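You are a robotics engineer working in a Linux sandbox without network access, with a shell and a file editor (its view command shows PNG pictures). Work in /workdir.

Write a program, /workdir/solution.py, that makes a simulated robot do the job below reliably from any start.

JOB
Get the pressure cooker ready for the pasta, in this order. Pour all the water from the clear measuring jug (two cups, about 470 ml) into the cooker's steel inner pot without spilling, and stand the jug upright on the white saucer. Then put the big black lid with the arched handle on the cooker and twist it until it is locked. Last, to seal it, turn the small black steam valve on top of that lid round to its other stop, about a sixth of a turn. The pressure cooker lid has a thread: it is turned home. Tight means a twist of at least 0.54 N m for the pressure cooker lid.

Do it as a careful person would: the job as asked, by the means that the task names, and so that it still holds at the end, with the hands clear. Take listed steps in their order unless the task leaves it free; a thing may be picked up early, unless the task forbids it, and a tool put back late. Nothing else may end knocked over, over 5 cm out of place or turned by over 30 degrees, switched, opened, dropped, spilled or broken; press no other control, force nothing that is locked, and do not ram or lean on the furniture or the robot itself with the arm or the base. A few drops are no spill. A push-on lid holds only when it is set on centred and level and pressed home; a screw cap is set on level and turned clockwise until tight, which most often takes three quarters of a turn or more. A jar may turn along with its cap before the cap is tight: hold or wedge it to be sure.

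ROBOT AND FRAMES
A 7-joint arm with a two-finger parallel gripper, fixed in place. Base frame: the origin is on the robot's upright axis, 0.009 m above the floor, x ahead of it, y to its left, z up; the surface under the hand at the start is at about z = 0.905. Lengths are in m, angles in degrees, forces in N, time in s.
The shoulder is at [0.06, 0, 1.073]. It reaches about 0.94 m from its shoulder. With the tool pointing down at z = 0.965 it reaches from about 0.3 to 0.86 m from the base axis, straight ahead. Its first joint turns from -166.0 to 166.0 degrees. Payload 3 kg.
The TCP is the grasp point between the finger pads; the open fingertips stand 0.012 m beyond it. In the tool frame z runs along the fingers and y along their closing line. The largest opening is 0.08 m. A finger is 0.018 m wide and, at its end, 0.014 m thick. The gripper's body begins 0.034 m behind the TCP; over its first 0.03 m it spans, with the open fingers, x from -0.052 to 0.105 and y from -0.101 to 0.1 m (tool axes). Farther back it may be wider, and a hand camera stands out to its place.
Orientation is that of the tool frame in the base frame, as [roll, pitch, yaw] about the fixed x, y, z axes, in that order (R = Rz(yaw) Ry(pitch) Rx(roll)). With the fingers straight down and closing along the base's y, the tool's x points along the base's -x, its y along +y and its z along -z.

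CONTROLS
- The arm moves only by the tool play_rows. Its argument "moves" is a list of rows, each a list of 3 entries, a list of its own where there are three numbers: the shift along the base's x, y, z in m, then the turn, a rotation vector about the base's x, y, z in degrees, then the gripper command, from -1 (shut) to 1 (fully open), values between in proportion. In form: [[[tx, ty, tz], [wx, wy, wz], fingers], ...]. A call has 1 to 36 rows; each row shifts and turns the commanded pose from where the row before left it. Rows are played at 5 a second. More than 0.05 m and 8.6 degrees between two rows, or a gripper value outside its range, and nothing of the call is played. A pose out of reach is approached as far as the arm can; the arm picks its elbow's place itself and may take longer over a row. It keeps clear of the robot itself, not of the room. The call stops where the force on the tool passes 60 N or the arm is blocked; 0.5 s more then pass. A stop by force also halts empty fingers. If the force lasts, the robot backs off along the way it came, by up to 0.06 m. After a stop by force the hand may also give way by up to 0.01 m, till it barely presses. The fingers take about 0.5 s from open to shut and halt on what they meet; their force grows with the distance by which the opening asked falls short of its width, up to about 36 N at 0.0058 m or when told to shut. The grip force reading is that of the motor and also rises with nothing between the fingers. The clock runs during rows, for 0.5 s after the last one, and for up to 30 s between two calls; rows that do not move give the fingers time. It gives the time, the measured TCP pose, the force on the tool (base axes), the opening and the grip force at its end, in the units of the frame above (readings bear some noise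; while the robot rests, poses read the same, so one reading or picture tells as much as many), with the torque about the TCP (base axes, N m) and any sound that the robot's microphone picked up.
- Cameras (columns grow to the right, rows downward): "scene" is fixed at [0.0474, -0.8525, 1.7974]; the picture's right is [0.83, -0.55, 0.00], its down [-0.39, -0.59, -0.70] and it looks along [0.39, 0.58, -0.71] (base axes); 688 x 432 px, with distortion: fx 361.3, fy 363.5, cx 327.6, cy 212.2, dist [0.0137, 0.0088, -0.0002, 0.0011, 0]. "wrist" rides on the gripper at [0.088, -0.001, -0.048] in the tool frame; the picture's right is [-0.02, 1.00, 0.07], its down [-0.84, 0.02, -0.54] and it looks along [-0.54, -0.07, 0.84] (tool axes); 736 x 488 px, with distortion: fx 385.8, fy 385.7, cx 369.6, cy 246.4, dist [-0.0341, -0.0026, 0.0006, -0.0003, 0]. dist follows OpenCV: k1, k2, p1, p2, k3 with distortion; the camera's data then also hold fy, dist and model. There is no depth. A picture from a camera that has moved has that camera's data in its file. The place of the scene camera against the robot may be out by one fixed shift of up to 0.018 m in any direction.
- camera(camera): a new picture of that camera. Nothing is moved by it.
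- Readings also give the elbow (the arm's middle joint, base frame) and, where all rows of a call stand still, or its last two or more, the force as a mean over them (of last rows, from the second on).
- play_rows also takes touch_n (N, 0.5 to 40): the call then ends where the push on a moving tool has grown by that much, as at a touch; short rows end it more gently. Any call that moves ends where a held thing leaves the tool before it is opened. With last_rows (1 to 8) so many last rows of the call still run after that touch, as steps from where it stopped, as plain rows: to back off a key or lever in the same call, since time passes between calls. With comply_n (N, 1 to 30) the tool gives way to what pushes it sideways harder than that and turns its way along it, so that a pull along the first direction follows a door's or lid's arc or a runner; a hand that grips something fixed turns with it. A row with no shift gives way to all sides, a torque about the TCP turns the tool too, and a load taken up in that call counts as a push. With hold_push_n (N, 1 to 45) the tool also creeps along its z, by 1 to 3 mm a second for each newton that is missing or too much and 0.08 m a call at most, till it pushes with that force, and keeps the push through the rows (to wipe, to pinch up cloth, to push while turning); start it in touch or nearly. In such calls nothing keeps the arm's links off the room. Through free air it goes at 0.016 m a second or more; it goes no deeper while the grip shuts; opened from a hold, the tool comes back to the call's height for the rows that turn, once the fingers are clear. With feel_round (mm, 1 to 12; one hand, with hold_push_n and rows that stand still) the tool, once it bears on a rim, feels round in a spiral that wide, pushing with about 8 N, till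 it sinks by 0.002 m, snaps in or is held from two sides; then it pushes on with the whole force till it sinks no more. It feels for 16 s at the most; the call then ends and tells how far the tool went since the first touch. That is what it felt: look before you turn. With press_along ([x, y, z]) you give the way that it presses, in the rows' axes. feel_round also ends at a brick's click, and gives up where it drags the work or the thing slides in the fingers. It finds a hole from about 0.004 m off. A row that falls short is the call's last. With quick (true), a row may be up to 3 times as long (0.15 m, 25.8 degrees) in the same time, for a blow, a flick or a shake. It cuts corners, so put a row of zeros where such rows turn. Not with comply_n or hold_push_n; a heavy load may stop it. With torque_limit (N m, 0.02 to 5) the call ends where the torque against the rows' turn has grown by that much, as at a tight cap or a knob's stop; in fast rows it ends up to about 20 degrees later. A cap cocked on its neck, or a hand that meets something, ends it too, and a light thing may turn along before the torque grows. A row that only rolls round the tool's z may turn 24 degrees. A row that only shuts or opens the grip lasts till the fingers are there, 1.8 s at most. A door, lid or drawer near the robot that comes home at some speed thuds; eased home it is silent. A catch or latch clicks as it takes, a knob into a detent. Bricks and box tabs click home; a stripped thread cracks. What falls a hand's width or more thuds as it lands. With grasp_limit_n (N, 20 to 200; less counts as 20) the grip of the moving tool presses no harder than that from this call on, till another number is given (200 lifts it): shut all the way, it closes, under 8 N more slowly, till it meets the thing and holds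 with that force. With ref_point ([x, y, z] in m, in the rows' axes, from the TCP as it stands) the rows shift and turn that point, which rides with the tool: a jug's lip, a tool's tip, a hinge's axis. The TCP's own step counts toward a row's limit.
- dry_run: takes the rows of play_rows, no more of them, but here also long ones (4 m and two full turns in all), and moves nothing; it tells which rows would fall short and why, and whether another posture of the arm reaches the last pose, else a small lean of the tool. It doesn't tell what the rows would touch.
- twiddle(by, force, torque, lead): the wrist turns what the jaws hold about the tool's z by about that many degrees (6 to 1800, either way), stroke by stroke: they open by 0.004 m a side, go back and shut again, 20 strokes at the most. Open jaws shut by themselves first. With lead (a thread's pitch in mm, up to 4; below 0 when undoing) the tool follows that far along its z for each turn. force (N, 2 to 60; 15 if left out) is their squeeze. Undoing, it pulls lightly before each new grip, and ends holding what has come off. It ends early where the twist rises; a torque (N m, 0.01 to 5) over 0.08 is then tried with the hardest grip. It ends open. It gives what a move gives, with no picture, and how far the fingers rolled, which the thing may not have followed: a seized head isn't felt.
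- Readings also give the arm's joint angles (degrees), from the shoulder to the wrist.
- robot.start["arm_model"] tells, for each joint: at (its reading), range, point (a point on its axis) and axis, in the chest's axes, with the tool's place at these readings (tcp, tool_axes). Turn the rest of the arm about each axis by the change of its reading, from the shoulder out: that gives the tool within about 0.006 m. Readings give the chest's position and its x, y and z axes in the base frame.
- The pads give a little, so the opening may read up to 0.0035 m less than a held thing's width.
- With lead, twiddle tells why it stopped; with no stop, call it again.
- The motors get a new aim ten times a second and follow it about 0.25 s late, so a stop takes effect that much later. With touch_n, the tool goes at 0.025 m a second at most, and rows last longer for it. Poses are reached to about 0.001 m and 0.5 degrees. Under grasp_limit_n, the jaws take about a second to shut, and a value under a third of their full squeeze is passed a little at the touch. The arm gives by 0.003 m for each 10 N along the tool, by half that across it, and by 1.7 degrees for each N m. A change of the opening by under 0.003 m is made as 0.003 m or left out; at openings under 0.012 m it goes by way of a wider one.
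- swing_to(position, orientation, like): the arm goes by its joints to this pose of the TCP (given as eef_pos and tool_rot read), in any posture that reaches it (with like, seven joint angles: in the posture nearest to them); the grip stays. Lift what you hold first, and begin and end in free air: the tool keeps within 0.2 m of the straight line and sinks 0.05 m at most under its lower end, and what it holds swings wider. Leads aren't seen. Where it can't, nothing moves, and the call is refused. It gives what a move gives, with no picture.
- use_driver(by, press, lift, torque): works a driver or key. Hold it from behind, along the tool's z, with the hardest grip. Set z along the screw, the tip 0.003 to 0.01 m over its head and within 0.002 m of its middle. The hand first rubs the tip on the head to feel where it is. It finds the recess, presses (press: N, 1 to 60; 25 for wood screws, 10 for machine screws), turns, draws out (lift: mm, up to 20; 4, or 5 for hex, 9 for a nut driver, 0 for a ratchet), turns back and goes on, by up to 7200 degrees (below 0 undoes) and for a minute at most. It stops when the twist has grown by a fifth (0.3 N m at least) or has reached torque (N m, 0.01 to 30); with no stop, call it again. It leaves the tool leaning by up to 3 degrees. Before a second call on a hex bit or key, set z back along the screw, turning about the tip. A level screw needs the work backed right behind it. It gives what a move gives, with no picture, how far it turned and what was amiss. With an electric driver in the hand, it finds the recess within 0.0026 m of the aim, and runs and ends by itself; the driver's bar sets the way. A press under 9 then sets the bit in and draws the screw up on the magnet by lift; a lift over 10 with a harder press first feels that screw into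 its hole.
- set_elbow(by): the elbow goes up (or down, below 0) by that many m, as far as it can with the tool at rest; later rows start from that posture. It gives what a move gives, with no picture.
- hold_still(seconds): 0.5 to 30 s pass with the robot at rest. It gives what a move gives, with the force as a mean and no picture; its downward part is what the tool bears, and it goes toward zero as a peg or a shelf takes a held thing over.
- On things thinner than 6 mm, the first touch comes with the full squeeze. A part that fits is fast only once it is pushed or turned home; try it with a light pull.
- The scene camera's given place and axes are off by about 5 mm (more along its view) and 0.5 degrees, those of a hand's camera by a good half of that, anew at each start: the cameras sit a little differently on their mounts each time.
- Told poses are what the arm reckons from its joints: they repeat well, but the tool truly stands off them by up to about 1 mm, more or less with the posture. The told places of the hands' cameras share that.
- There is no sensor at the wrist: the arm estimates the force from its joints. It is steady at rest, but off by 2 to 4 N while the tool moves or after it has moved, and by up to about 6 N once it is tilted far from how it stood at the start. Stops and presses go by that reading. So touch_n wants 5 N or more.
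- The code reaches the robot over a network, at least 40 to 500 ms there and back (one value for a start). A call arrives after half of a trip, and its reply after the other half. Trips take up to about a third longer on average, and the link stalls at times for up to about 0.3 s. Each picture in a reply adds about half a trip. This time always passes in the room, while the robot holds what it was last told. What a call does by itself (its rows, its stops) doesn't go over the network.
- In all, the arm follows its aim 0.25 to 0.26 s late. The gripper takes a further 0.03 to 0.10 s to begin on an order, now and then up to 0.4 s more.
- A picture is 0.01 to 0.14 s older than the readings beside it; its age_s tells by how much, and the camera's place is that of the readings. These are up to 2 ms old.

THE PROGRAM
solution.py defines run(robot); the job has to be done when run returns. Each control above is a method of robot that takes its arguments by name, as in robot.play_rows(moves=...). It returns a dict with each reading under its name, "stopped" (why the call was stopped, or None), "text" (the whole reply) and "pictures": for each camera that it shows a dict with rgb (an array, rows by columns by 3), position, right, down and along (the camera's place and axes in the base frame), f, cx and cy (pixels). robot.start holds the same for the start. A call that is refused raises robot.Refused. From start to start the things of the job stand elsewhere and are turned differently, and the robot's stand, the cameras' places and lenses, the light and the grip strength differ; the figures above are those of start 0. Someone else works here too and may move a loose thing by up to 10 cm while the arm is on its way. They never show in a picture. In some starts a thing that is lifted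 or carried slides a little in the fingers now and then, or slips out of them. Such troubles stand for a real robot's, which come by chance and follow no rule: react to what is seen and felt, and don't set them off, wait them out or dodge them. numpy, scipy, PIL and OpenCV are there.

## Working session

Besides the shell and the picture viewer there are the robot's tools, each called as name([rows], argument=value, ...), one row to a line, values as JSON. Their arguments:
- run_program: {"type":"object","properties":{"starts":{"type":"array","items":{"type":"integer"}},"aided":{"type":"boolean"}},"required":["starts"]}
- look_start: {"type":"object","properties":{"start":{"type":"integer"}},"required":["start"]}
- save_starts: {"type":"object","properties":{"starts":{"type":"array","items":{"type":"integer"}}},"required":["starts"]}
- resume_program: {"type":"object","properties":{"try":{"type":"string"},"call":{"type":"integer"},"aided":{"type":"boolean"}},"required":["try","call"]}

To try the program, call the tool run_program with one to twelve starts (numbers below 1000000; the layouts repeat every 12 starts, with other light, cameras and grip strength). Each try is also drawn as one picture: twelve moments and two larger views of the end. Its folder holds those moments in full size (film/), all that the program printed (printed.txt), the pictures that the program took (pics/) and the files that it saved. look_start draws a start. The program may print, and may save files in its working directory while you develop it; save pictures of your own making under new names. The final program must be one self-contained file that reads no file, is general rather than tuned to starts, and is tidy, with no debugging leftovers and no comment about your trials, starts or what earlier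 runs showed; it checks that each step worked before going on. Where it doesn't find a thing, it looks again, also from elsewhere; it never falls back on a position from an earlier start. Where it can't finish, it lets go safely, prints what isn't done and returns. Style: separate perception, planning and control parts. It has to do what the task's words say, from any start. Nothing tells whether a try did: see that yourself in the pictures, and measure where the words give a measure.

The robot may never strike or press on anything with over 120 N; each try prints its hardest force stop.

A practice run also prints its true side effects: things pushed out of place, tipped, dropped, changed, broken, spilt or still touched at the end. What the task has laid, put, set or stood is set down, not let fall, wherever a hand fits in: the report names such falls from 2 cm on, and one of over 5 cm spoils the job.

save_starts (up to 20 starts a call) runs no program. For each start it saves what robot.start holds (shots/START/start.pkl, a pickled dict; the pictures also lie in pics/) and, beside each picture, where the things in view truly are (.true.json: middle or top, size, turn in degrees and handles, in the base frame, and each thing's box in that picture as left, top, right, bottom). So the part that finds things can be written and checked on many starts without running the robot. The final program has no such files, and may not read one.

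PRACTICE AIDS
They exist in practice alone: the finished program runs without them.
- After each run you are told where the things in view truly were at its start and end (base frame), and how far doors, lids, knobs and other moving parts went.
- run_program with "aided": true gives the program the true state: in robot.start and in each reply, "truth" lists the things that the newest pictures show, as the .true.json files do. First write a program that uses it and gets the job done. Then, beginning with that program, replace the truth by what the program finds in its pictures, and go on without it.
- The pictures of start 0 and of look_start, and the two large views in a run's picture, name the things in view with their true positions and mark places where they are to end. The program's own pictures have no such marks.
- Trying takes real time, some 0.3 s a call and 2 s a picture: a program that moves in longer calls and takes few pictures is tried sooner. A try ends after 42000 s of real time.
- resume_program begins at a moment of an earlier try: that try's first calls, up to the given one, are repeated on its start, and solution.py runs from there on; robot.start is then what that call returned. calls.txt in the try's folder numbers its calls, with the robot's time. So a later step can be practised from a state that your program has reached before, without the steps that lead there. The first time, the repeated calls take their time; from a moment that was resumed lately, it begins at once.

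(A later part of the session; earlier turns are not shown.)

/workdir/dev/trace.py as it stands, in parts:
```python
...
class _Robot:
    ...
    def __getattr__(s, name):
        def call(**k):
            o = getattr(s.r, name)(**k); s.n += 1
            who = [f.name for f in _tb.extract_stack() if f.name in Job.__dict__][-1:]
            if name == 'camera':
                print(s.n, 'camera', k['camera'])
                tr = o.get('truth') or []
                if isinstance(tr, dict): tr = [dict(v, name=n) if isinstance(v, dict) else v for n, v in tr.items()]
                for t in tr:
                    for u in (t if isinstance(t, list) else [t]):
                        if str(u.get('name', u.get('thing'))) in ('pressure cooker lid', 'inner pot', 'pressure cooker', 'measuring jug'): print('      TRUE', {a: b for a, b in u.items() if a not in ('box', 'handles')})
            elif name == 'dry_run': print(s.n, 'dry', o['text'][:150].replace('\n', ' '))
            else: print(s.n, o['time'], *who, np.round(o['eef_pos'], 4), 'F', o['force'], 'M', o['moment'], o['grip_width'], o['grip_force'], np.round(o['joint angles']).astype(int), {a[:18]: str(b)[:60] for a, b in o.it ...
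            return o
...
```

View /workdir/runs/024_start44/film.png

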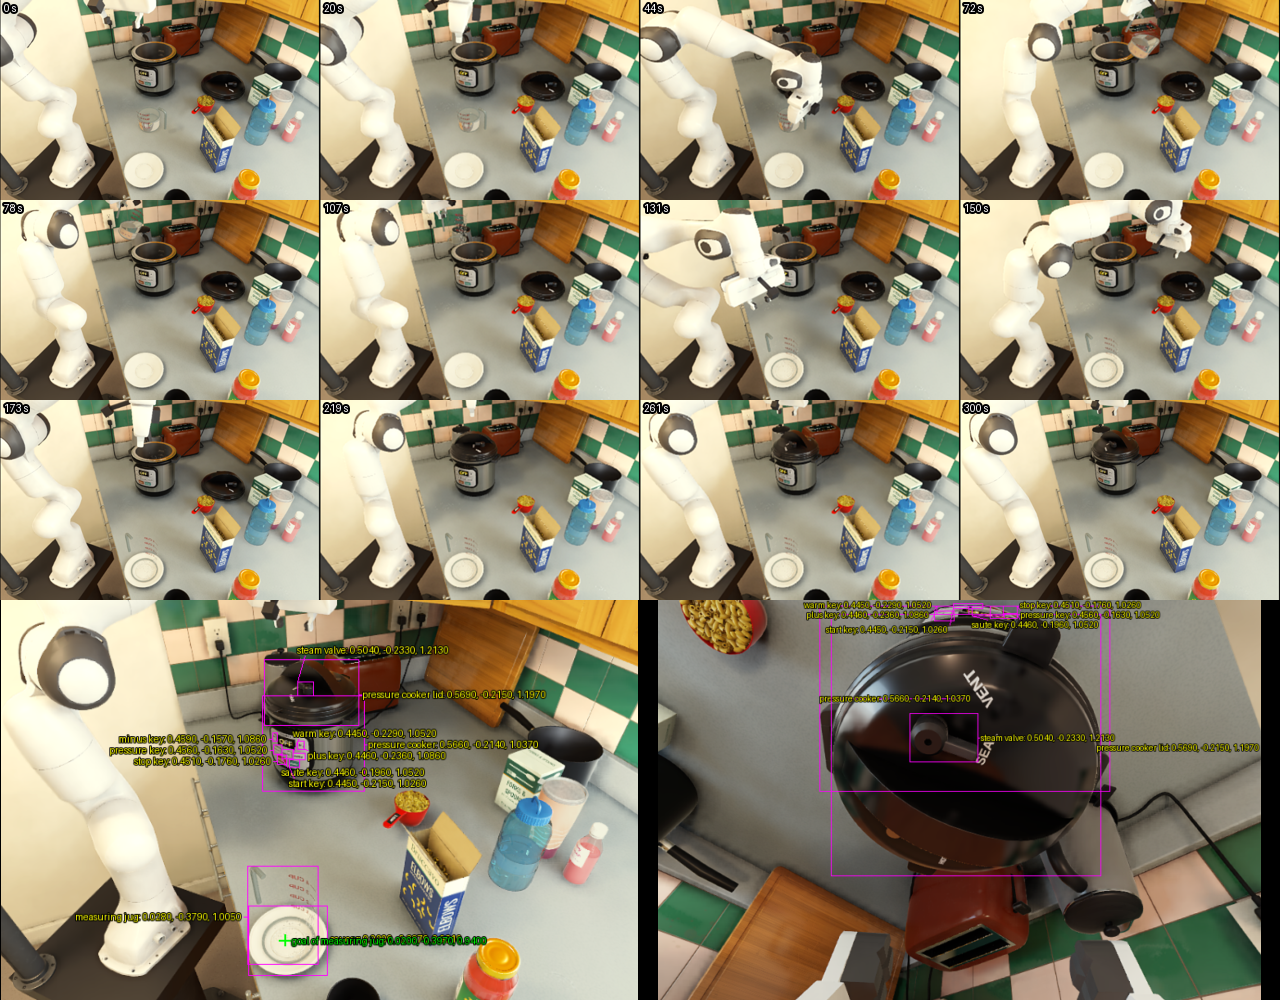

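```bash
cd /workdir && python3 - <<'E'
import re
p='dev/trace.py'; s=open(p).read()
a=s.index("                tr = o.get('truth')"); b=s.index("            elif name == 'dry_run'")
s=s[:a]+"""                for u in o.get('truth') or []:
                    if u['name'] in ('pressure cooker lid', 'inner pot', 'measuring jug'): print('      TRUE', u['name'][-3:], u['centre'], u.get('yaw'), u.get('tilt'), u.get('foot_top_z'), u.get('size'))
"""+s[b:]
open(p,'w').write(s)
E
dev/build
```

```text
1247 solution.py
```

run_program(starts=[37,40,44,47], aided=true)

```text
start 37: the program ran to its end; ended at 250 s after 104 calls; force stops 0; side effects: none; picture: runs/025_start37/film.png
truly, at the start (base frame, m): measuring jug middle [0.366, -0.062, 0.982], turned 87.0 degrees; inner pot middle [0.486, 0.288, 1.065], turned -39.0 degrees; saucer middle [0.433, -0.239, 0.92], turned -170.0 degrees; pressure cooker middle [0.483, 0.285, 1.025], turned -39.0 degrees; steam valve middle [0.878, 0.098, 0.98], turned to 0.0 degrees (shut 0.0, open 60.0); minus key middle [0.381, 0.221, 1.075], slid to -0.0 (shut 0.0, open 0.002); plus key middle [0.442, 0.171, 1.075], slid to -0.0 (shut 0.0, open 0.002); pressure key middle [0.384, 0.215, 1.04], slid to -0.0 (shut 0.0, open 0.002); saute key middle [0.407, 0.191, 1.04], slid to -0.0 (shut 0.0, open 0.002)
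truly, at the end (base frame, m): measuring jug middle [0.421, -0.223, 0.994], turned 128.0 degrees; saucer middle [0.434, -0.239, 0.92], turned -170.0 degrees; pressure cooker middle [0.483, 0.285, 1.025], turned -39.0 degrees; steam valve middle [0.472, 0.216, 1.202], turned to 60.0 degrees (shut 0.0, open 60.0); pressure cooker lid middle [0.486, 0.288, 1.185], turned -137.0 degrees; minus key middle [0.38, 0.221, 1.075], slid to -0.0 (shut 0.0, open 0.002); plus key middle [0.442, 0.171, 1.075], slid to -0.0 (shut 0.0, open 0.002); pressure key middle [0.384, 0.215, 1.04], slid to -0.0 (shut 0.0, open 0.002); saute key middle [0.407, 0.191, 1.04], slid to -0.0 (shut 0.0, open 0.002); warm key middle [0.436, 0.173, 1.04], slid to -0.0 (shut 0.0, open 0.002); stop key middle [0.393, 0.204, 1.014], slid to -0.0 (shut 0.0, open 0.002); start key middle [0.423, 0.18, 1.014], slid to -0.0 (shut 0.0, open 0.002)
truly, parts that move: steam valve turns from 0 (shut) to 60 (open) degrees: 0 at the start, 0 to 60 on the way, 60 at the end; minus key slides from 0 (shut) to 2 (open) mm: -0 at the start, -0 to -0 on the way, -0 at the end; plus key slides from 0 (shut) to 2 (open) mm: -0 at the start, -0 to -0 on the way, -0 at the end; pressure key slides from 0 (shut) to 2 (open) mm: -0 at the start, -0 to -0 on the way, -0 at the end; saute key slides from 0 (shut) to 2 (open) mm: -0 at the start, -0 to -0 on the way, -0 at the end; warm key slides from 0 (shut) to 2 (open) mm: -0 at the start, -0 to -0 on the way, -0 at the end; stop key slides from 0 (shut) to 2 (open) mm: -0 at the start, -0 to -0 on the way, -0 at the end; start key slides from 0 (shut) to 2 (open) mm: -0 at the start, -0 to -0 on the way, -0 at the end

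start 40: the program ran to its end; ended at 221 s after 105 calls; force stops 0; side effects: none; picture: runs/025_start40/film.png
truly, at the start (base frame, m): measuring jug middle [0.404, -0.112, 0.992], turned -41.0 degrees; inner pot middle [0.507, 0.203, 1.075], turned -40.0 degrees; saucer middle [0.433, -0.302, 0.93], turned -88.0 degrees; pressure cooker middle [0.504, 0.2, 1.035], turned -40.0 degrees; steam valve middle [0.894, 0.002, 0.99], turned to 0.0 degrees (shut 0.0, open 60.0); minus key middle [0.4, 0.138, 1.085], slid to -0.0 (shut 0.0, open 0.002); plus key middle [0.46, 0.087, 1.085], slid to -0.0 (shut 0.0, open 0.002); pressure key middle [0.403, 0.133, 1.05], slid to -0.0 (shut 0.0, open 0.002); saute key middle [0.426, 0.108, 1.05], slid to -0.0 (shut 0.0, open 0.002); warm key middle [0.454, 0.089, 1.05], slid to -0.0 (shut 0.0, open 0.002)
truly, at the end (base frame, m): measuring jug middle [0.423, -0.285, 1.004], turned 121.0 degrees; saucer middle [0.434, -0.302, 0.93], turned -88.0 degrees; pressure cooker middle [0.504, 0.2, 1.035], turned -40.0 degrees; steam valve middle [0.48, 0.135, 1.212], turned to 60.0 degrees (shut 0.0, open 60.0); pressure cooker lid middle [0.507, 0.203, 1.195], turned -147.0 degrees; minus key middle [0.4, 0.138, 1.085], slid to -0.0 (shut 0.0, open 0.002); plus key middle [0.46, 0.087, 1.085], slid to -0.0 (shut 0.0, open 0.002); pressure key middle [0.403, 0.133, 1.05], slid to -0.0 (shut 0.0, open 0.002); saute key middle [0.426, 0.108, 1.05], slid to -0.0 (shut 0.0, open 0.002); warm key middle [0.454, 0.089, 1.05], slid to -0.0 (shut 0.0, open 0.002); stop key middle [0.412, 0.121, 1.024], slid to -0.0 (shut 0.0, open 0.002); start key middle [0.442, 0.096, 1.024], slid to -0.0 (shut 0.0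, open 0.002)
truly, parts that move: steam valve turns from 0 (shut) to 60 (open) degrees: 0 at the start, 0 to 60 on the way, 60 at the end; minus key slides from 0 (shut) to 2 (open) mm: -0 at the start, -0 to -0 on the way, -0 at the end; plus key slides from 0 (shut) to 2 (open) mm: -0 at the start, -0 to -0 on the way, -0 at the end; pressure key slides from 0 (shut) to 2 (open) mm: -0 at the start, -0 to -0 on the way, -0 at the end; saute key slides from 0 (shut) to 2 (open) mm: -0 at the start, -0 to -0 on the way, -0 at the end; warm key slides from 0 (shut) to 2 (open) mm: -0 at the start, -0 to -0 on the way, -0 at the end; stop key slides from 0 (shut) to 2 (open) mm: -0 at the start, -0 to -0 on the way, -0 at the end; start key slides from 0 (shut) to 2 (open) mm: -0 at the start, -0 to -0 on the way, -0 at the end

start 44: the program ran to its end; ended at 281 s after 125 calls; force stops 0; side effects: none; picture: runs/025_start44/film.png
truly, at the start (base frame, m): measuring jug middle [0.251, -0.33, 0.994], turned -104.0 degrees; inner pot middle [0.554, -0.211, 1.077], turned -92.0 degrees; saucer middle [0.019, -0.397, 0.931], turned 43.0 degrees; pressure cooker middle [0.55, -0.211, 1.037], turned -92.0 degrees; steam valve middle [0.64, -0.638, 0.992], turned to 0.0 degrees (shut 0.0, open 60.0); open pasta box front flap middle [0.151, -0.599, 1.129], turned to 125.0 degrees (shut 0.0, open 185.0)
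truly, at the end (base frame, m): measuring jug middle [0.028, -0.379, 1.005], turned 63.0 degrees; saucer middle [0.019, -0.397, 0.931], turned 42.0 degrees; pressure cooker middle [0.55, -0.213, 1.037], turned -94.0 degrees; steam valve middle [0.485, -0.235, 1.213], turned to 60.0 degrees (shut 0.0, open 60.0); pressure cooker lid middle [0.554, -0.213, 1.197], turned 162.0 degrees; minus key middle [0.439, -0.165, 1.086], slid to -0.0 (shut 0.0, open 0.002); plus key middle [0.433, -0.244, 1.086], slid to -0.0 (shut 0.0, open 0.002); pressure key middle [0.436, -0.171, 1.052], slid to -0.0 (shut 0.0, open 0.002); saute key middle [0.43, -0.204, 1.052], slid to -0.0 (shut 0.0, open 0.002); warm key middle [0.432, -0.238, 1.052], slid to -0.0 (shut 0.0, open 0.002); stop key middle [0.432, -0.185, 1.026], slid to -0.0 (shut 0.0, open 0.002); start key middle [0.43, -0.224, 1.026], slid to -0.0 (shut 0.0, open 0.002)
truly, parts that move: steam valve turns from 0 (shut) to 60 (open) degrees: 0 at the start, 0 to 60 on the way, 60 at the end; open pasta box front flap turns from 0 (shut) to 185 (open) degrees: 125 at the start, 125 to 125 on the way, 125 at the end; minus key slides from 0 (shut) to 2 (open) mm: -0 at the start, -0 to -0 on the way, -0 at the end; plus key slides from 0 (shut) to 2 (open) mm: -0 at the start, -0 to -0 on the way, -0 at the end; pressure key slides from 0 (shut) to 2 (open) mm: -0 at the start, -0 to -0 on the way, -0 at the end; saute key slides from 0 (shut) to 2 (open) mm: -0 at the start, -0 to -0 on the way, -0 at the end; warm key slides from 0 (shut) to 2 (open) mm: -0 at the start, -0 to -0 on the way, -0 at the end; stop key slides from 0 (shut) to 2 (open) mm: -0 at the start, -0 to -0 on the way, -0 at the end

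start 47: the program ran to its end; ended at 297 s after 130 calls; force stops 0; side effects: none; picture: runs/025_start47/film.png
truly, at the start (base frame, m): measuring jug middle [0.18, -0.374, 0.984], turned 152.0 degrees; inner pot middle [0.534, -0.246, 1.067], turned -88.0 degrees; saucer middle [0.077, -0.532, 0.922], turned -133.0 degrees; pressure cooker middle [0.53, -0.246, 1.027], turned -88.0 degrees; steam valve middle [0.647, -0.667, 0.982], turned to 0.0 degrees (shut 0.0, open 60.0); minus key middle [0.414, -0.211, 1.077], slid to -0.0 (shut 0.0, open 0.002); pressure key middle [0.413, -0.217, 1.042], slid to -0.0 (shut 0.0, open 0.002)
truly, at the end (base frame, m): measuring jug middle [0.084, -0.512, 0.996], turned 72.0 degrees; saucer middle [0.077, -0.532, 0.922], turned -133.0 degrees; pressure cooker middle [0.532, -0.244, 1.027], turned -119.0 degrees; steam valve middle [0.465, -0.229, 1.203], turned to 60.0 degrees (shut 0.0, open 60.0); pressure cooker lid middle [0.536, -0.246, 1.187], turned 131.0 degrees; plus key middle [0.413, -0.223, 1.077], slid to -0.0 (shut 0.0, open 0.002); minus key middle [0.451, -0.154, 1.077], slid to -0.0 (shut 0.0, open 0.002); saute key middle [0.427, -0.186, 1.042], slid to -0.0 (shut 0.0, open 0.002); warm key middle [0.414, -0.217, 1.042], slid to -0.0 (shut 0.0, open 0.002); pressure key middle [0.447, -0.159, 1.042], slid to -0.0 (shut 0.0, open 0.002); start key middle [0.418, -0.203, 1.016], slid to -0.0 (shut 0.0, open 0.002); stop key middle [0.437, -0.169, 1.016], slid to -0.0 (shut 0.0, open 0.002)
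truly, parts that move: steam valve turns from 0 (shut) to 60 (open) degrees: 0 at the start, 0 to 60 on the way, 60 at the end; minus key slides from 0 (shut) to 2 (open) mm: -0 at the start, -0 to -0 on the way, -0 at the end; pressure key slides from 0 (shut) to 2 (open) mm: -0 at the start, -0 to -0 on the way, -0 at the end; plus key slides from 0 (shut) to 2 (open) mm: -0 at the start, -0 to -0 on the way, -0 at the end; saute key slides from 0 (shut) to 2 (open) mm: -0 at the start, -0 to -0 on the way, -0 at the end; warm key slides from 0 (shut) to 2 (open) mm: -0 at the start, -0 to -0 on the way, -0 at the end; stop key slides from 0 (shut) to 2 (open) mm: -0 at the start, -0 to -0 on the way, -0 at the end; start key slides from 0 (shut) to 2 (open) mm: -0 at the start, -0 to -0 on the way, -0 at the end
```

```bash
cd /workdir && dev/summ 025; for s in 47; do echo == $s; sed -n '/inspect_lid/,/Done: twist/p' runs/025_start$s/printed.txt | cut -c1-250; done
```

```text
025_start37 grip 49.3 pot.98 pot1 cal.97 | sauc1 | jug.59 jug.70 jug.52 ojug.71 fjug.59 fjug.51 pot.88 pot1 pot1 sup0.98 [ 0.9 -0.1 0.1 0.1] 0.96 | sauc.98 sauc.92 sauc.90 jug.86 | lid.63 pot1 lid.73 flid.70 lid.65 flid.70 flid.43 lid.75 | <tq> | flid.62 valve.56@-2 flid.63 valve.58@50 <99:click> flid.60 valve.56@60 | |
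025_start40 grip 42.9 pot.95 pot1 cal.99 | sauc1 | jug.58 jug.37 jug.57 ojug.55 fjug.58 fjug.56 pot.82 pot.87 pot.99 sup0.92 [ 0.5 -0.2 0.3 0. ] 0.95 | sauc.97 sauc.95 sauc.99 jug.70 | lid.61 pot1 lid.73 flid.71 lid.69 flid.71 flid.47 lid.79 | <tq> | flid.62 valve.72@-2 flid.67 valve.50@52 <100:click> flid.65 valve.69@61 | |
025_start44 grip 32.0 pot.99 pot1 cal.99 | sauc1 | jug.85 jug.64 ojug.73 fjug.68 fjug.62 pot.71 pot.85 pot1 sup0.84 [ 5.1 -0.2 0.3 -0.3] 0.96 | sauc.96 sauc1 sauc.97 jug.88 | lid.57 lid.69 pot.99 lid.78 flid.73 lid.67 flid.73 flid.57 
  !!Setback: the hand met something on its way to the lid's handle.
 lid.44 lid.70 pot.99 lid.74 flid.71 lid.71 flid.72 flid.52 lid.75 | | flid.61 valve.69@-3 flid.64 valve.67@51 <120:click> flid.65 valve.50@60 | |
025_start47 grip 42.4 pot.99 pot1 cal.93 | sauc1 | jug.92 jug.84 ojug.77 fjug.74 fjug.76 pot.77 pot.86 pot1 sup0.95 [ 0.8 -0.3 0.6 -0.2] 0.93 | sauc.96 sauc.83 sauc1 jug.92 | lid.56 lid.77 pot1 lid.67 flid.68 lid.66 flid.68 flid.51 lid.74 | 
  !!Setback: the lid doesn't get tight.
 
  !!Setback: the lid doesn't get tight.
 
  !!Setback: the lid doesn't get tight.
 <tq> | flid.61 valve.61@-1 flid.62 valve.55@50 <125:click> flid.62 valve.56@61 | |
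== 47
```

```bash
cd /workdir && for s in 44; do echo == $s; sed -n '/Done: stand/,/Done: twist/p' runs/025_start$s/printed.txt | grep -v "TRUE jug" | cut -c1-250; done
```

```text
== 44
Done: stand the jug on the saucer.
57 136.4 attempt [-0.0112 -0.3867  1.2131] F [2.1, -1.8, 0.3] M [0.26, 0.19, 0.08] 0.08 0.1 [-92 -31  -3 129 -12  81 -96] {'out of reach, appr': 'row 1'}
58 139.7 travel [ 0.1863 -0.3415  1.4071] F [0.0, 0.1, -1.3] M [0.15, -0.08, -0.04] 0.08 0.1 [-101  -21   21   86    7  120   -5] 
59 camera wrist
      TRUE pot [0.554, -0.211, 1.077] -92.0 0 [0.999, 1.154] [0.212, 0.212, 0.154]
   find_lid [ 0.68   -0.5829  0.9217] yaw 20.1 score 0.57
60 camera scene
      TRUE pot [0.554, -0.211, 1.077] -92.0 0 [0.999, 1.154] [0.212, 0.212, 0.154]
   find_lid [ 0.6971 -0.5842  0.9218] yaw 19.5 score 0.69
61 144.9 travel [ 0.5524 -0.2003  1.3281] F [-1.2, -0.8, -0.7] M [0.15, -0.27, 0.04] 0.08 0.0 [-68  16  59  66 -12 116  10] 
62 camera wrist
      TRUE pot [0.554, -0.211, 1.077] -92.0 0 [0.999, 1.154] [0.212, 0.212, 0.154]
   find_pot [ 0.554  -0.2111  1.1524] yaw 0.0 score 0.99
63 146.6 take_lid [ 0.5524 -0.2005  1.3279] F [-1.2, -0.7, -0.6] M [0.18, -0.24, -0.01] 0.08 0.1 [-69  16  59  66 -12 116  10] {'out of reach, appr': 'row 1'}
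64 149.5 measure_lid [ 0.4977 -0.4939  1.2225] F [-0.1, 0.0, -0.9] M [0.06, -0.11, 0.03] 0.08 0.0 [-88  24  52  74 -17  86 -22] 
65 camera wrist
      TRUE pot [0.554, -0.211, 1.077] -92.0 0 [0.999, 1.154] [0.212, 0.212, 0.154]
      TRUE lid [0.678, -0.582, 0.975] -161.0 0 [0.921, 1.029] [0.282, 0.248, 0.108]
66 152.4 measure_lid [ 0.5684 -0.4667  1.1911] F [-1.8, -1.0, 0.0] M [0.15, -0.23, 0.08] 0.08 0.0 [-72  28  42  71 -20  84  25] 
67 camera wrist
      TRUE pot [0.554, -0.211, 1.077] -92.0 0 [0.999, 1.154] [0.212, 0.212, 0.154]
      TRUE lid [0.678, -0.582, 0.975] -161.0 0 [0.921, 1.029] [0.282, 0.248, 0.108]
   find_lid [ 0.6781 -0.5822  0.9216] yaw 19.5 score 0.78
   fit_lid [ 0.6776 -0.5823  0.9218] yaw 19.6 score 0.73
   find_lid [ 0.6774 -0.5825  0.9217] yaw 19.6 score 0.67
   fit_lid [ 0.6776 -0.5823  0.9218] yaw 19.6 score 0.73
   orient_lid [ 0.6776 -0.5823  0.9218] yaw -160.4
68 155.3 take_lid [ 0.5681 -0.4667  1.1914] F [-0.2, 0.2, -0.1] M [0.01, -0.12, 0.05] 0.08 0.0 [-64  24  29  72 -14  82  22] {'out of reach, appr': 'row 1'}
69 dry every row is in reach
70 157.9 take_lid [ 0.663  -0.5389  1.0765] F [-0.7, 0.9, 1.3] M [-0.03, -0.12, 0.2] 0.064 0.0 [-52  42  20  63 -28  60  42] 
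71 159.0 take_lid [ 0.6626 -0.5392  1.0761] F [-0.6, 0.8, 1.1] M [0.02, -0.12, 0.2] 0.064 0.1 [-52  42  20  64 -28  60  42] {'out of reach, appr': 'row 1'}
72 camera wrist
      TRUE pot [0.554, -0.211, 1.077] -92.0 0 [0.999, 1.154] [0.212, 0.212, 0.154]
      TRUE lid [0.678, -0.582, 0.975] -161.0 0 [0.921, 1.029] [0.282, 0.248, 0.108]
   fit_lid [ 0.6777 -0.5828  0.9217] yaw -160.6 score 0.57
73 163.4 grip_lid [ 0.6705 -0.5595  1.0296] F [-1.1, 0.6, 0.3] M [-0.02, -0.15, 0.11] 0.064 0.0 [-51  48  18  59 -28  57  42] 
Setback: the hand met something on its way to the lid's handle.
74 164.6 free_hand [ 0.6705 -0.5595  1.0297] F [-1.0, 0.6, 0.3] M [0.0, -0.14, 0.12] 0.064 0.1 [-51  48  18  59 -28  57  42] 
75 167.1 free_hand [ 0.5747 -0.4738  1.2016] F [1.1, -0.4, -0.6] M [0.15, 0.02, 0.07] 0.064 0.1 [-60  16  23  86 -20  63  39] 
76 168.2 attempt [ 0.5751 -0.4738  1.2016] F [1.1, -0.3, -0.7] M [0.13, 0.03, 0.06] 0.064 0.1 [-60  16  23  85 -20  63  39] {'out of reach, appr': 'row 1'}
77 172.0 travel [ 0.1592 -0.3482  1.4073] F [1.1, -1.2, -0.4] M [0.28, 0.03, 0.11] 0.08 0.1 [-76 -19   2  86   0 119 -12] 
78 camera wrist
      TRUE pot [0.554, -0.213, 1.077] -91.0 0 [0.999, 1.154] [0.212, 0.212, 0.154]
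   find_lid [ 0.6821 -0.5842  0.9217] yaw 21.3 score 0.44
79 camera scene
      TRUE pot [0.554, -0.213, 1.077] -91.0 0 [0.999, 1.154] [0.212, 0.212, 0.154]
   find_lid [ 0.6971 -0.5844  0.9218] yaw 19.8 score 0.70
80 177.2 travel [ 0.5512 -0.2     1.3283] F [0.0, -1.6, -0.4] M [0.24, -0.13, 0.16] 0.08 0.1 [-48  10  31  67  -6 115  -6] 
81 camera wrist
      TRUE pot [0.554, -0.213, 1.077] -91.0 0 [0.999, 1.154] [0.212, 0.212, 0.154]
   find_pot [ 0.5535 -0.2132  1.1524] yaw 0.0 score 0.99
82 178.9 take_lid [ 0.5509 -0.2003  1.3282] F [-0.1, -1.6, -0.3] M [0.24, -0.1, 0.13] 0.08 0.1 [-48  10  31  67  -6 115  -6] {'out of reach, appr': 'row 1'}
83 181.8 measure_lid [ 0.4972 -0.4945  1.2212] F [-0.2, 0.8, -0.1] M [0.02, -0.08, 0.02] 0.08 0.0 [-68  18  23  75  -4  84 -38] 
84 camera wrist
      TRUE pot [0.554, -0.213, 1.077] -91.0 0 [0.999, 1.154] [0.212, 0.212, 0.154]
      TRUE lid [0.678, -0.582, 0.975] -161.0 0 [0.921, 1.029] [0.282, 0.248, 0.108]
85 184.6 measure_lid [ 0.5688 -0.4664  1.1927] F [-1.0, 0.0, 0.4] M [0.08, -0.22, 0.04] 0.08 0.1 [-58  24  22  71 -10  82  10] 
86 camera wrist
      TRUE pot [0.554, -0.213, 1.077] -91.0 0 [0.999, 1.154] [0.212, 0.212, 0.154]
      TRUE lid [0.678, -0.582, 0.975] -161.0 0 [0.921, 1.029] [0.282, 0.248, 0.108]
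   find_lid [ 0.6782 -0.5822  0.9217] yaw 19.5 score 0.74
   fit_lid [ 0.6781 -0.5822  0.9218] yaw 19.6 score 0.71
   find_lid [ 0.678  -0.5824  0.9218] yaw 19.6 score 0.71
   fit_lid [ 0.678  -0.5822  0.9219] yaw 19.6 score 0.72
   orient_lid [ 0.678  -0.5822  0.9219] yaw -160.4
87 187.1 take_lid [ 0.5688 -0.4664  1.1927] F [-0.9, -0.1, 0.5] M [0.09, -0.2, 0.05] 0.08 0.0 [-58  24  22  71 -10  82  10] {'out of reach, appr': 'row 1'}
88 dry every row is in reach
89 189.7 take_lid [ 0.663  -0.5391  1.075 ] F [-0.7, 0.4, 0.9] M [0.08, -0.07, 0.08] 0.064 0.0 [-47  41  12  63 -21  59  39] 
90 190.8 take_lid [ 0.6628 -0.5389  1.0751] F [-0.8, 0.4, 0.8] M [0.09, -0.09, 0.09] 0.064 0.0 [-47  41  12  64 -21  59  39] {'out of reach, appr': 'row 1'}
91 camera wrist
      TRUE pot [0.554, -0.213, 1.077] -91.0 0 [0.999, 1.154] [0.212, 0.212, 0.154]
      TRUE lid [0.678, -0.582, 0.975] -161.0 0 [0.921, 1.029] [0.282, 0.248, 0.108]
   fit_lid [ 0.6778 -0.583   0.9217] yaw -160.5 score 0.52
92 195.0 grip_lid [ 0.6711 -0.5595  1.0245] F [-0.1, 1.7, -0.1] M [-0.07, -0.08, 0.05] 0.064 0.0 [-47  48  10  60 -21  56  39] 
93 196.4 grip_lid [ 0.6707 -0.56    1.0254] F [3.1, -0.4, 4.7] M [-0.35, -0.25, 0.04] 0.032 31.5 [-47  48  10  60 -22  56  39] 
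94 202.6 take_lid [ 0.5893 -0.4851  1.2841] F [0.3, -1.0, -8.8] M [0.32, 0.03, 0.12] 0.032 32.1 [-49  22  13  63 -16  78  34] 
95 206.8 lower_lid [ 0.5455 -0.1913  1.2869] F [0.4, 0.0, -8.2] M [0.28, 0.03, 0.11] 0.032 32.1 [-44 -16  24 108 -10  73  50] 
96 212.7 lower_lid [ 0.5452 -0.1914  1.248 ] F [1.8, -2.6, -5.2] M [0.31, -0.04, 0.02] 0.032 32.5 [-43 -17  23 115 -10  67  51] {'stopped in row 25': 'the force on the tool changed by as much as was asked; the c'}
97 214.6 let_go [ 0.5452 -0.1913  1.2481] F [0.6, -0.1, 0.1] M [0.16, 0.07, 0.14] 0.064 0.1 [-43 -17  23 115 -10  67  51] 
98 216.2 let_go [ 0.5456 -0.1911  1.2778] F [0.7, -0.3, 0.0] M [0.08, 0.07, 0.04] 0.064 0.1 [-43 -17  23 110 -10  71  50] 
99 218.0 travel [ 0.5533 -0.213   1.3547] F [-0.9, 0.1, -0.6] M [0.1, -0.11, 0.0] 0.064 0.0 [-43   3  21  72  -1 105  46] 
100 camera wrist
      TRUE pot [0.555, -0.213, 1.077] -91.0 0 [0.999, 1.154] [0.212, 0.212, 0.154]
      TRUE lid [0.554, -0.213, 1.198] -158.0 0 [1.144, 1.252] [0.282, 0.248, 0.108]
   find_lid [ 0.554  -0.214   1.1438] yaw 21.9 score 0.75
   orient_lid [ 0.554  -0.214   1.1438] yaw -158.1
Done: put the lid on.
101 220.1 attempt [ 0.5534 -0.2134  1.3542] F [-0.8, 0.1, -0.8] M [0.1, -0.09, 0.02] 0.064 0.1 [-43   3  21  72  -1 105  46] {'out of reach, appr': 'row 1'}
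102 221.7 travel [ 0.5537 -0.2135  1.2811] F [0.3, 0.1, 0.8] M [0.14, -0.01, -0.04] 0.064 0.0 [-43  -3  19  91   1  92  44] 
103 224.5 grip_lid [ 0.5543 -0.2141  1.2422] F [0.2, 0.6, 1.4] M [0.05, -0.19, 0.21] 0.064 0.1 [-43  -4  19  98   1  86  44] 
104 226.4 grip_lid [ 0.5543 -0.214   1.2423] F [-0.9, 1.2, 3.4] M [0.19, 0.26, 0.15] 0.032 31.3 [-43  -4  19  98   1  86  44] 
105 233.8 twist_lid [ 0.554  -0.2142  1.2418] F [1.7, -1.2, 0.9] M [0.46, 0.85, 0.92] 0.032 32.3 [-43  -4  19  98   1  86  82] 
106 236.7 twist_lid [ 0.5533 -0.2144  1.2418] F [0.9, -1.6, 16.4] M [0.13, 0.17, 1.83] 0.0324 32.2 [-43  -4  18  98   1  86  86] 
107 238.1 let_go [ 0.5536 -0.2149  1.2331] F [0.7, 0.2, -0.3] M [0.03, -0.01, 0.08] 0.0635 0.0 [-43  -4  19  99   1  85  88] 
108 239.9 let_go [ 0.5537 -0.214   1.313 ] F [0.0, -0.2, -1.1] M [0.06, -0.08, 0.08] 0.0635 0.0 [-42   0  18  83   0  98  90] 
Done: twist the lid tight.
```

```bash
cd /workdir && for s in 47; do echo == $s; sed -n '/lower_lid/,/Done: twist/p' runs/025_start$s/printed.txt | grep -v "TRUE jug" | cut -c1-200; done;  for s in 37; do echo == $s; sed -n '/Done: stand/,/Done: twist/p' runs/025_start$s/printed.txt | grep -v "TRUE jug" | cut -c1-200; done
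```

```text
== 47
76 174.8 lower_lid [ 0.5272 -0.224   1.276 ] F [0.0, -1.7, -6.7] M [0.21, 0.09, 0.25] 0.0319 41.6 [-27 -16   6 110 -16  72  55] 
77 181.0 lower_lid [ 0.5268 -0.2237  1.2358] F [-0.8, 1.1, -4.2] M [-0.15, -0.21, 0.16] 0.0319 41.6 [-27 -16   6 117 -17  66  57] {'stopped in row 27': 'the force on the tool changed by as much as was
78 182.4 let_go [ 0.5269 -0.2238  1.2359] F [0.9, 0.6, 2.0] M [-0.23, 0.18, 0.06] 0.064 0.1 [-27 -16   6 117 -16  67  56] 
79 184.0 let_go [ 0.5267 -0.2237  1.2654] F [0.2, 0.1, -0.6] M [-0.28, 0.15, 0.01] 0.064 0.1 [-26 -16   6 112 -16  71  55] 
80 185.8 travel [ 0.5335 -0.2472  1.3442] F [1.0, 0.6, -0.6] M [-0.29, 0.09, -0.13] 0.064 0.0 [-28   1   0  76   0 103  45] 
81 camera wrist
      TRUE pot [0.534, -0.246, 1.067] -88.0 0 [0.99, 1.144] [0.212, 0.212, 0.154]
      TRUE lid [0.534, -0.246, 1.188] -162.0 0 [1.134, 1.242] [0.282, 0.248, 0.108]
   find_lid [ 0.5336 -0.2465  1.1344] yaw 17.5 score 0.74
   orient_lid [ 0.5336 -0.2465  1.1344] yaw -162.5
Done: put the lid on.
82 187.8 attempt [ 0.5335 -0.247   1.344 ] F [1.1, 0.6, -0.7] M [-0.28, 0.1, -0.12] 0.064 0.1 [-28   1   0  76   0 103  45] {'out of reach, appr': 'row 1'}
83 189.3 travel [ 0.5333 -0.2461  1.2721] F [1.2, 1.2, 2.0] M [-0.64, 0.29, 0.03] 0.064 0.0 [-28  -4   0  93   0  91  45] 
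84 192.2 grip_lid [ 0.5337 -0.2464  1.2324] F [1.7, 0.3, 1.8] M [-0.36, 0.26, 0.22] 0.064 0.0 [-28  -5   0 100   0  84  45] 
85 194.1 grip_lid [ 0.5338 -0.2464  1.2326] F [1.6, 0.0, 2.2] M [-0.29, 0.14, 0.25] 0.0319 42.6 [-28  -5   0 100   0  84  45] 
86 201.5 twist_lid [ 0.5338 -0.2462  1.232 ] F [-0.4, -1.3, 1.3] M [-0.39, -0.39, 0.76] 0.0319 41.5 [-28  -5   1 100   0  84  83] 
87 204.2 twist_lid [ 0.534  -0.2466  1.2319] F [1.8, -0.9, 17.6] M [-0.08, 0.88, 1.23] 0.0321 42.0 [-28  -5   1 100   0  84  88] 
88 206.2 twist_lid [ 0.5329 -0.2464  1.2319] F [0.6, -0.2, 13.2] M [-0.41, 0.12, 1.3] 0.0321 42.0 [-28  -5   1 101   0  84  93] 
89 208.2 twist_lid [ 0.5333 -0.2464  1.2319] F [0.7, -0.4, 13.3] M [-0.31, -0.03, 1.22] 0.0321 41.9 [-29  -5   1 101   0  84  97] 
90 210.2 twist_lid [ 0.5336 -0.2462  1.2317] F [3.1, -0.7, 13.1] M [-0.51, 0.06, 1.07] 0.0321 42.2 [-29  -5   1 101   0  84 103] 
Setback: the lid doesn't get tight.
91 212.1 free_hand [ 0.5336 -0.2462  1.2317] F [1.4, 0.4, 1.3] M [-0.28, 0.08, 0.0] 0.0601 0.1 [-29  -5   1 101   0  84 103] 
92 213.7 free_hand [ 0.5334 -0.2468  1.2848] F [1.3, 0.2, 0.3] M [-0.33, 0.23, -0.06] 0.0601 0.1 [-29  -3   1  90   0  93 105] 
93 214.8 attempt [ 0.5334 -0.2466  1.2846] F [1.2, 0.0, 0.0] M [-0.28, 0.21, -0.08] 0.0601 0.1 [-29  -3   1  90   0  93 105] {'out of reach, appr': 'row 1'}
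94 220.6 travel [ 0.5336 -0.2468  1.2728] F [0.5, 0.9, 1.4] M [-0.39, 0.21, 0.11] 0.0601 0.0 [-23  -4  -4  93   0  90 -76] 
95 223.6 grip_lid [ 0.5335 -0.2465  1.2326] F [1.5, -0.5, 1.3] M [-0.15, 0.33, -0.08] 0.0601 0.0 [-23  -5  -5 101   0  84 -76] 
96 225.0 grip_lid [ 0.5343 -0.2478  1.2321] F [2.0, -3.1, 0.7] M [-0.18, -0.12, -0.15] 0.0321 42.0 [-23  -5  -5 100   0  84 -76] 
97 228.2 twist_lid [ 0.5344 -0.2469  1.232 ] F [3.8, 0.4, 1.2] M [-0.34, 0.09, 0.74] 0.0321 42.7 [-23  -5  -4 100   0  84 -73] 
Setback: the lid doesn't get tight.
98 229.6 free_hand [ 0.5332 -0.2472  1.2321] F [0.7, -0.2, 1.8] M [-0.09, 0.22, -0.09] 0.0603 0.1 [-23  -5  -4 100   0  84 -71] 
99 231.2 free_hand [ 0.5333 -0.247   1.2925] F [1.3, 1.2, 0.0] M [-0.44, 0.19, -0.15] 0.0603 0.1 [-23  -3  -5  89   0  94 -72] 
100 232.3 attempt [ 0.5332 -0.247   1.2922] F [1.3, 1.2, 0.1] M [-0.45, 0.19, -0.16] 0.0603 0.0 [-23  -3  -5  89   0  94 -72] {'out of reach, appr': 'row 1'}
101 233.9 travel [ 0.5338 -0.2463  1.2723] F [0.8, 0.5, 1.9] M [-0.4, 0.09, 0.07] 0.0603 0.0 [-22  -3  -5  93   0  91 -73] 
102 236.7 grip_lid [ 0.5343 -0.2464  1.2317] F [1.6, -0.3, 2.2] M [-0.19, 0.07, 0.11] 0.0603 0.1 [-22  -5  -5 100  -1  84 -73] 
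103 238.1 grip_lid [ 0.5343 -0.2465  1.2319] F [3.2, -2.6, 2.1] M [-0.38, -0.29, 0.16] 0.0321 42.1 [-22  -5  -5 100  -1  84 -73] 
104 240.9 twist_lid [ 0.5343 -0.246   1.2319] F [0.8, -0.7, 2.6] M [-0.01, 0.33, 1.08] 0.0321 42.2 [-22  -5  -5 100  -1  84 -70] 
Setback: the lid doesn't get tight.
105 242.3 free_hand [ 0.5343 -0.2461  1.2319] F [1.4, 1.4, 0.6] M [-0.34, 0.16, 0.02] 0.0603 0.1 [-22  -5  -5 100  -1  84 -68] 
106 243.9 free_hand [ 0.5337 -0.2462  1.2923] F [1.2, 0.2, 0.3] M [-0.18, 0.17, 0.02] 0.0603 0.0 [-22  -2  -5  89   0  94 -68] 
107 245.0 attempt [ 0.5337 -0.2462  1.2921] F [1.1, 0.3, 0.6] M [-0.19, 0.15, 0.01] 0.0603 0.1 [-22  -2  -5  89   0  94 -68] {'out of reach, appr': 'row 1'}
108 246.6 travel [ 0.5338 -0.2468  1.2727] F [1.5, 0.4, 2.0] M [-0.18, 0.18, 0.05] 0.0603 0.2 [-22  -4  -5  93   0  90 -70] 
109 249.6 grip_lid [ 0.5342 -0.2465  1.2318] F [0.9, 0.0, 2.9] M [-0.19, 0.05, -0.07] 0.0603 0.1 [-22  -5  -5 100   0  84 -70] 
110 251.0 grip_lid [ 0.5341 -0.2463  1.232 ] F [1.7, -0.2, 4.2] M [-0.02, 0.48, -0.08] 0.0321 41.7 [-22  -5  -5 100   0  84 -70] 
111 253.8 twist_lid [ 0.5345 -0.2465  1.232 ] F [1.9, 2.1, 3.2] M [0.03, 0.52, -0.17] 0.0321 42.0 [-22  -5  -5 100   0  84 -67] {'stopped in row 6': 'the torque grew by the amount asked; the commanded
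112 255.1 let_go [ 0.5345 -0.2465  1.232 ] F [1.3, 1.4, 1.1] M [-0.26, 0.1, -0.03] 0.0643 0.1 [-22  -5  -5 100   0  84 -68] 
113 256.9 let_go [ 0.5344 -0.2462  1.3124] F [1.7, 0.4, -0.5] M [-0.36, 0.16, -0.07] 0.0643 0.0 [-22  -1  -6  84   0  97 -68] 
Done: twist the lid tight.
== 37
Done: stand the jug on the saucer.
57 138.3 attempt [ 0.4365 -0.2807  1.2012] F [-1.3, 0.0, -0.5] M [-0.06, -0.12, 0.15] 0.08 0.2 [-22 -18  -8 120 -15  77 -94] {'out of reach, appr': 'row 1'}
58 141.4 travel [ 0.4155 -0.0168  1.3942] F [-1.0, 0.7, -0.2] M [-0.14, -0.03, 0.1] 0.08 0.0 [-24 -21  15  89   4 119 -11] 
59 camera wrist
      TRUE pot [0.486, 0.288, 1.065] -39.0 0 [0.988, 1.142] [0.212, 0.212, 0.154]
   find_lid [0.8556 0.1644 0.9104] yaw 72.5 score 0.63
60 145.2 travel [0.4818 0.2697 1.3152] F [-0.7, 0.1, -0.8] M [-0.1, 0.0, 0.14] 0.08 0.1 [ -5   4  39  76  -2 114   0] 
61 camera wrist
      TRUE pot [0.486, 0.288, 1.065] -39.0 0 [0.988, 1.142] [0.212, 0.212, 0.154]
   find_pot [0.4849 0.2895 1.1414] yaw 0.0 score 1.00
62 147.1 take_lid [0.4821 0.2691 1.3153] F [-0.5, 0.8, -0.6] M [-0.19, 0.01, 0.19] 0.08 0.2 [ -5   4  39  76  -2 114   0] {'out of reach, appr': 'row 1'}
63 150.0 measure_lid [0.6891 0.0622 1.2103] F [-1.1, 1.2, -0.2] M [-0.15, -0.27, 0.0] 0.08 0.1 [-18  12  26  85  -2  80 -29] 
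64 camera wrist
      TRUE pot [0.486, 0.288, 1.065] -39.0 0 [0.988, 1.142] [0.212, 0.212, 0.154]
      TRUE lid [0.856, 0.163, 0.964] -108.0 0 [0.91, 1.018] [0.282, 0.248, 0.108]
65 152.9 measure_lid [0.7085 0.1339 1.1809] F [0.9, -1.0, -1.3] M [0.11, -0.21, -0.04] 0.08 0.1 [-11  17  28  83 -10  77  20] 
66 camera wrist
      TRUE pot [0.486, 0.288, 1.065] -39.0 0 [0.988, 1.142] [0.212, 0.212, 0.154]
      TRUE lid [0.856, 0.163, 0.964] -108.0 0 [0.91, 1.018] [0.282, 0.248, 0.108]
   find_lid [0.8567 0.165  0.9104] yaw 72.4 score 0.73
   fit_lid [0.8563 0.1647 0.9106] yaw 72.5 score 0.70
   find_lid [0.8562 0.1646 0.9105] yaw 72.4 score 0.65
   fit_lid [0.8563 0.1647 0.9107] yaw 72.5 score 0.70
   orient_lid [0.8563 0.1647 0.9107] yaw -107.5
67 155.5 take_lid [0.7084 0.1338 1.1809] F [-0.5, -1.7, -1.7] M [0.17, -0.37, -0.06] 0.08 0.1 [-11  17  28  83 -10  77  20] {'out of reach, appr': 'row 1'}
68 dry every row is in reach
69 158.2 take_lid [0.8354 0.1723 1.065 ] F [0.4, -0.1, -1.6] M [0.2, 0.07, -0.09] 0.064 0.1 [  2  39  18  70 -27  57  44] 
70 159.4 take_lid [0.8362 0.1718 1.0649] F [-0.2, 0.8, -1.6] M [-0.05, -0.07, -0.07] 0.064 0.1 [  2  39  18  70 -27  57  44] {'out of reach, appr': 'row 1'}
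71 camera wrist
      TRUE pot [0.486, 0.288, 1.065] -39.0 0 [0.988, 1.142] [0.212, 0.212, 0.154]
      TRUE lid [0.856, 0.163, 0.964] -108.0 0 [0.91, 1.018] [0.282, 0.248, 0.108]
   fit_lid [0.8563 0.1642 0.9112] yaw -107.5 score 0.43
72 163.9 grip_lid [0.8552 0.165  1.0086] F [-0.9, 0.2, -1.4] M [0.11, -0.22, -0.09] 0.064 0.2 [  3  45  17  67 -28  53  44] 
73 165.9 grip_lid [0.855  0.1648 1.0087] F [-1.8, 0.1, -0.8] M [0.05, -0.6, -0.01] 0.0323 49.0 [  3  45  17  68 -28  53  44] 
74 172.4 take_lid [0.7499 0.1427 1.2782] F [-0.7, 0.7, -9.0] M [-0.07, -0.28, -0.09] 0.0323 48.3 [ -2  19  22  69 -19  76  37] 
75 176.9 lower_lid [0.4843 0.2894 1.2699] F [-1.1, 1.0, -9.9] M [0.06, -0.11, -0.11] 0.0323 49.4 [  3 -20  30 112  -5  70  46] 
76 182.9 lower_lid [0.4834 0.2898 1.2302] F [-0.1, 0.7, -4.9] M [-0.21, 0.79, 0.1] 0.0323 48.2 [  4 -21  30 119  -5  64  46] {'stopped in row 26': 'the force on the tool changed by as much as was aske
77 184.5 let_go [0.4837 0.29   1.2303] F [-0.8, 0.3, -0.2] M [0.07, -0.05, 0.01] 0.0643 0.0 [  4 -21  30 119  -5  64  46] 
78 186.2 let_go [0.4845 0.2892 1.26  ] F [-2.1, 0.7, -1.8] M [-0.04, -0.43, -0.11] 0.0643 0.0 [  4 -20  30 114  -5  68  45] 
79 188.1 travel [0.4844 0.2901 1.3424] F [-0.4, -0.8, -1.2] M [0.12, -0.11, -0.17] 0.0643 0.1 [  3  -4  29  82   2 101  44] 
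80 camera wrist
      TRUE pot [0.486, 0.288, 1.065] -39.0 0 [0.988, 1.142] [0.212, 0.212, 0.154]
      TRUE lid [0.486, 0.288, 1.186] -101.0 0 [1.132, 1.24] [0.282, 0.248, 0.108]
   find_lid [0.4856 0.2891 1.1328] yaw 79.5 score 0.75
   orient_lid [0.4856 0.2891 1.1328] yaw -100.5
Done: put the lid on.
81 190.2 attempt [0.4843 0.29   1.3427] F [-0.7, -0.9, -0.7] M [0.12, -0.15, -0.17] 0.0643 0.0 [  3  -4  29  82   2 101  44] {'out of reach, appr': 'row 1'}
82 191.9 travel [0.4852 0.2889 1.2705] F [-0.4, -1.0, -0.8] M [0.05, 0.02, 0.02] 0.0643 0.0 [ 3 -8 28 98  4 90 42] 
83 194.8 grip_lid [0.4854 0.2891 1.2312] F [0.5, 0.7, -0.6] M [-0.06, 0.02, -0.03] 0.0643 0.0 [  4 -10  28 104   5  84  41] 
84 196.3 grip_lid [0.4854 0.2891 1.2312] F [1.5, 0.2, -0.4] M [0.74, -0.21, 0.04] 0.0319 48.6 [  4 -10  28 104   4  84  41] 
85 204.5 twist_lid [0.4854 0.2886 1.2308] F [0.4, 2.3, 1.9] M [-0.79, 0.74, -0.09] 0.0319 48.4 [  1 -10  30 105   5  84  77] {'stopped in row 30': 'the torque grew by the amount asked; the commanded p
86 206.1 let_go [0.4854 0.2886 1.2309] F [-0.9, 1.0, -0.8] M [-0.14, -0.17, -0.08] 0.064 0.0 [  1 -10  30 105   5  84  77] 
87 208.0 let_go [0.485  0.2879 1.3106] F [0.0, 0.9, -0.9] M [0.0, -0.3, 0.03] 0.064 0.1 [ 1 -6 30 90  3 96 78] 
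Done: twist the lid tight.
```

```bash
cd /workdir && cat > dev/sheet.py <<'E'
import sys
from PIL import Image, ImageDraw
fs=sys.argv[3:]; cols=int(sys.argv[2]); W=1472//cols; H=W*488//736
im=Image.new('RGB',(W*cols,H*((len(fs)+cols-1)//cols)))
for i,f in enumerate(fs):
    p=Image.open(f).convert('RGB').resize((W,H)); ImageDraw.Draw(p).text((3,3),f[-28:],fill=(255,255,0)); im.paste(p,(i%cols*W,i//cols*H))
im.save(sys.argv[1])
E
python3 dev/sheet.py /tmp/s37.png 3 runs/024_start37/pics/{086,092,105,119,132,148}_wrist.png; ls runs/024_start40/pics/*wrist.png | tr '\n' ' '; sed -n 66,80p runs/024_start37/calls.txt; ls runs/024_start37/film
```

```text
runs/024_start40/pics/000_wrist.png runs/024_start40/pics/003_wrist.png runs/024_start40/pics/006_wrist.png runs/024_start40/pics/008_wrist.png runs/024_start40/pics/011_wrist.png runs/024_start40/pics/014_wrist.png runs/024_start40/pics/018_wrist.png runs/024_start40/pics/021_wrist.png runs/024_start40/pics/024_wrist.png runs/024_start40/pics/026_wrist.png runs/024_start40/pics/030_wrist.png runs/024_start40/pics/034_wrist.png runs/024_start40/pics/039_wrist.png runs/024_start40/pics/043_wrist.png runs/024_start40/pics/047_wrist.png runs/024_start40/pics/055_wrist.png runs/024_start40/pics/059_wrist.png runs/024_start40/pics/063_wrist.png runs/024_start40/pics/066_wrist.png runs/024_start40/pics/070_wrist.png runs/024_start40/pics/077_wrist.png runs/024_start40/pics/080_wrist.png runs/024_start40/pics/083_wrist.png runs/024_start40/pics/086_wrist.png runs/024_start40/pics/091_wrist.png runs/024_start40/pics/094_wrist.png runs/024_start40/pics/097_wrist.png runs/024_start40/pics/100_wrist.png runs/024_start40/pics/105_wrist.png runs/024_start40/pics/108_wrist.png runs/024_start40/pics/111_wrist.png runs/024_start40/pics/114_wrist.png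 runs/024_start40/pics/119_wrist.png runs/024_start40/pics/122_wrist.png runs/024_start40/pics/125_wrist.png runs/024_start40/pics/128_wrist.png runs/024_start40/pics/133_wrist.png runs/024_start40/pics/136_wrist.png runs/024_start40/pics/139_wrist.png runs/024_start40/pics/142_wrist.png 66 152.6 s camera
67 154.9 s set_elbow
68 155.3 s dry_run
69 157.5 s play_rows
70 158.7 s set_elbow
71 159.1 s camera
72 163.0 s play_rows
73 164.6 s play_rows
74 170.8 s play_rows
75 175.3 s play_rows
76 181.1 s play_rows
77 198.3 s play_rows
78 200.6 s play_rows
79 202.3 s play_rows
80 204.2 s play_rows
00_0s.png
01_26s.png
02_46s.png
03_71s.png
04_78s.png
05_108s.png
06_131s.png
07_171s.png
08_210s.png
09_261s.png
10_307s.png
11_363s.png
```

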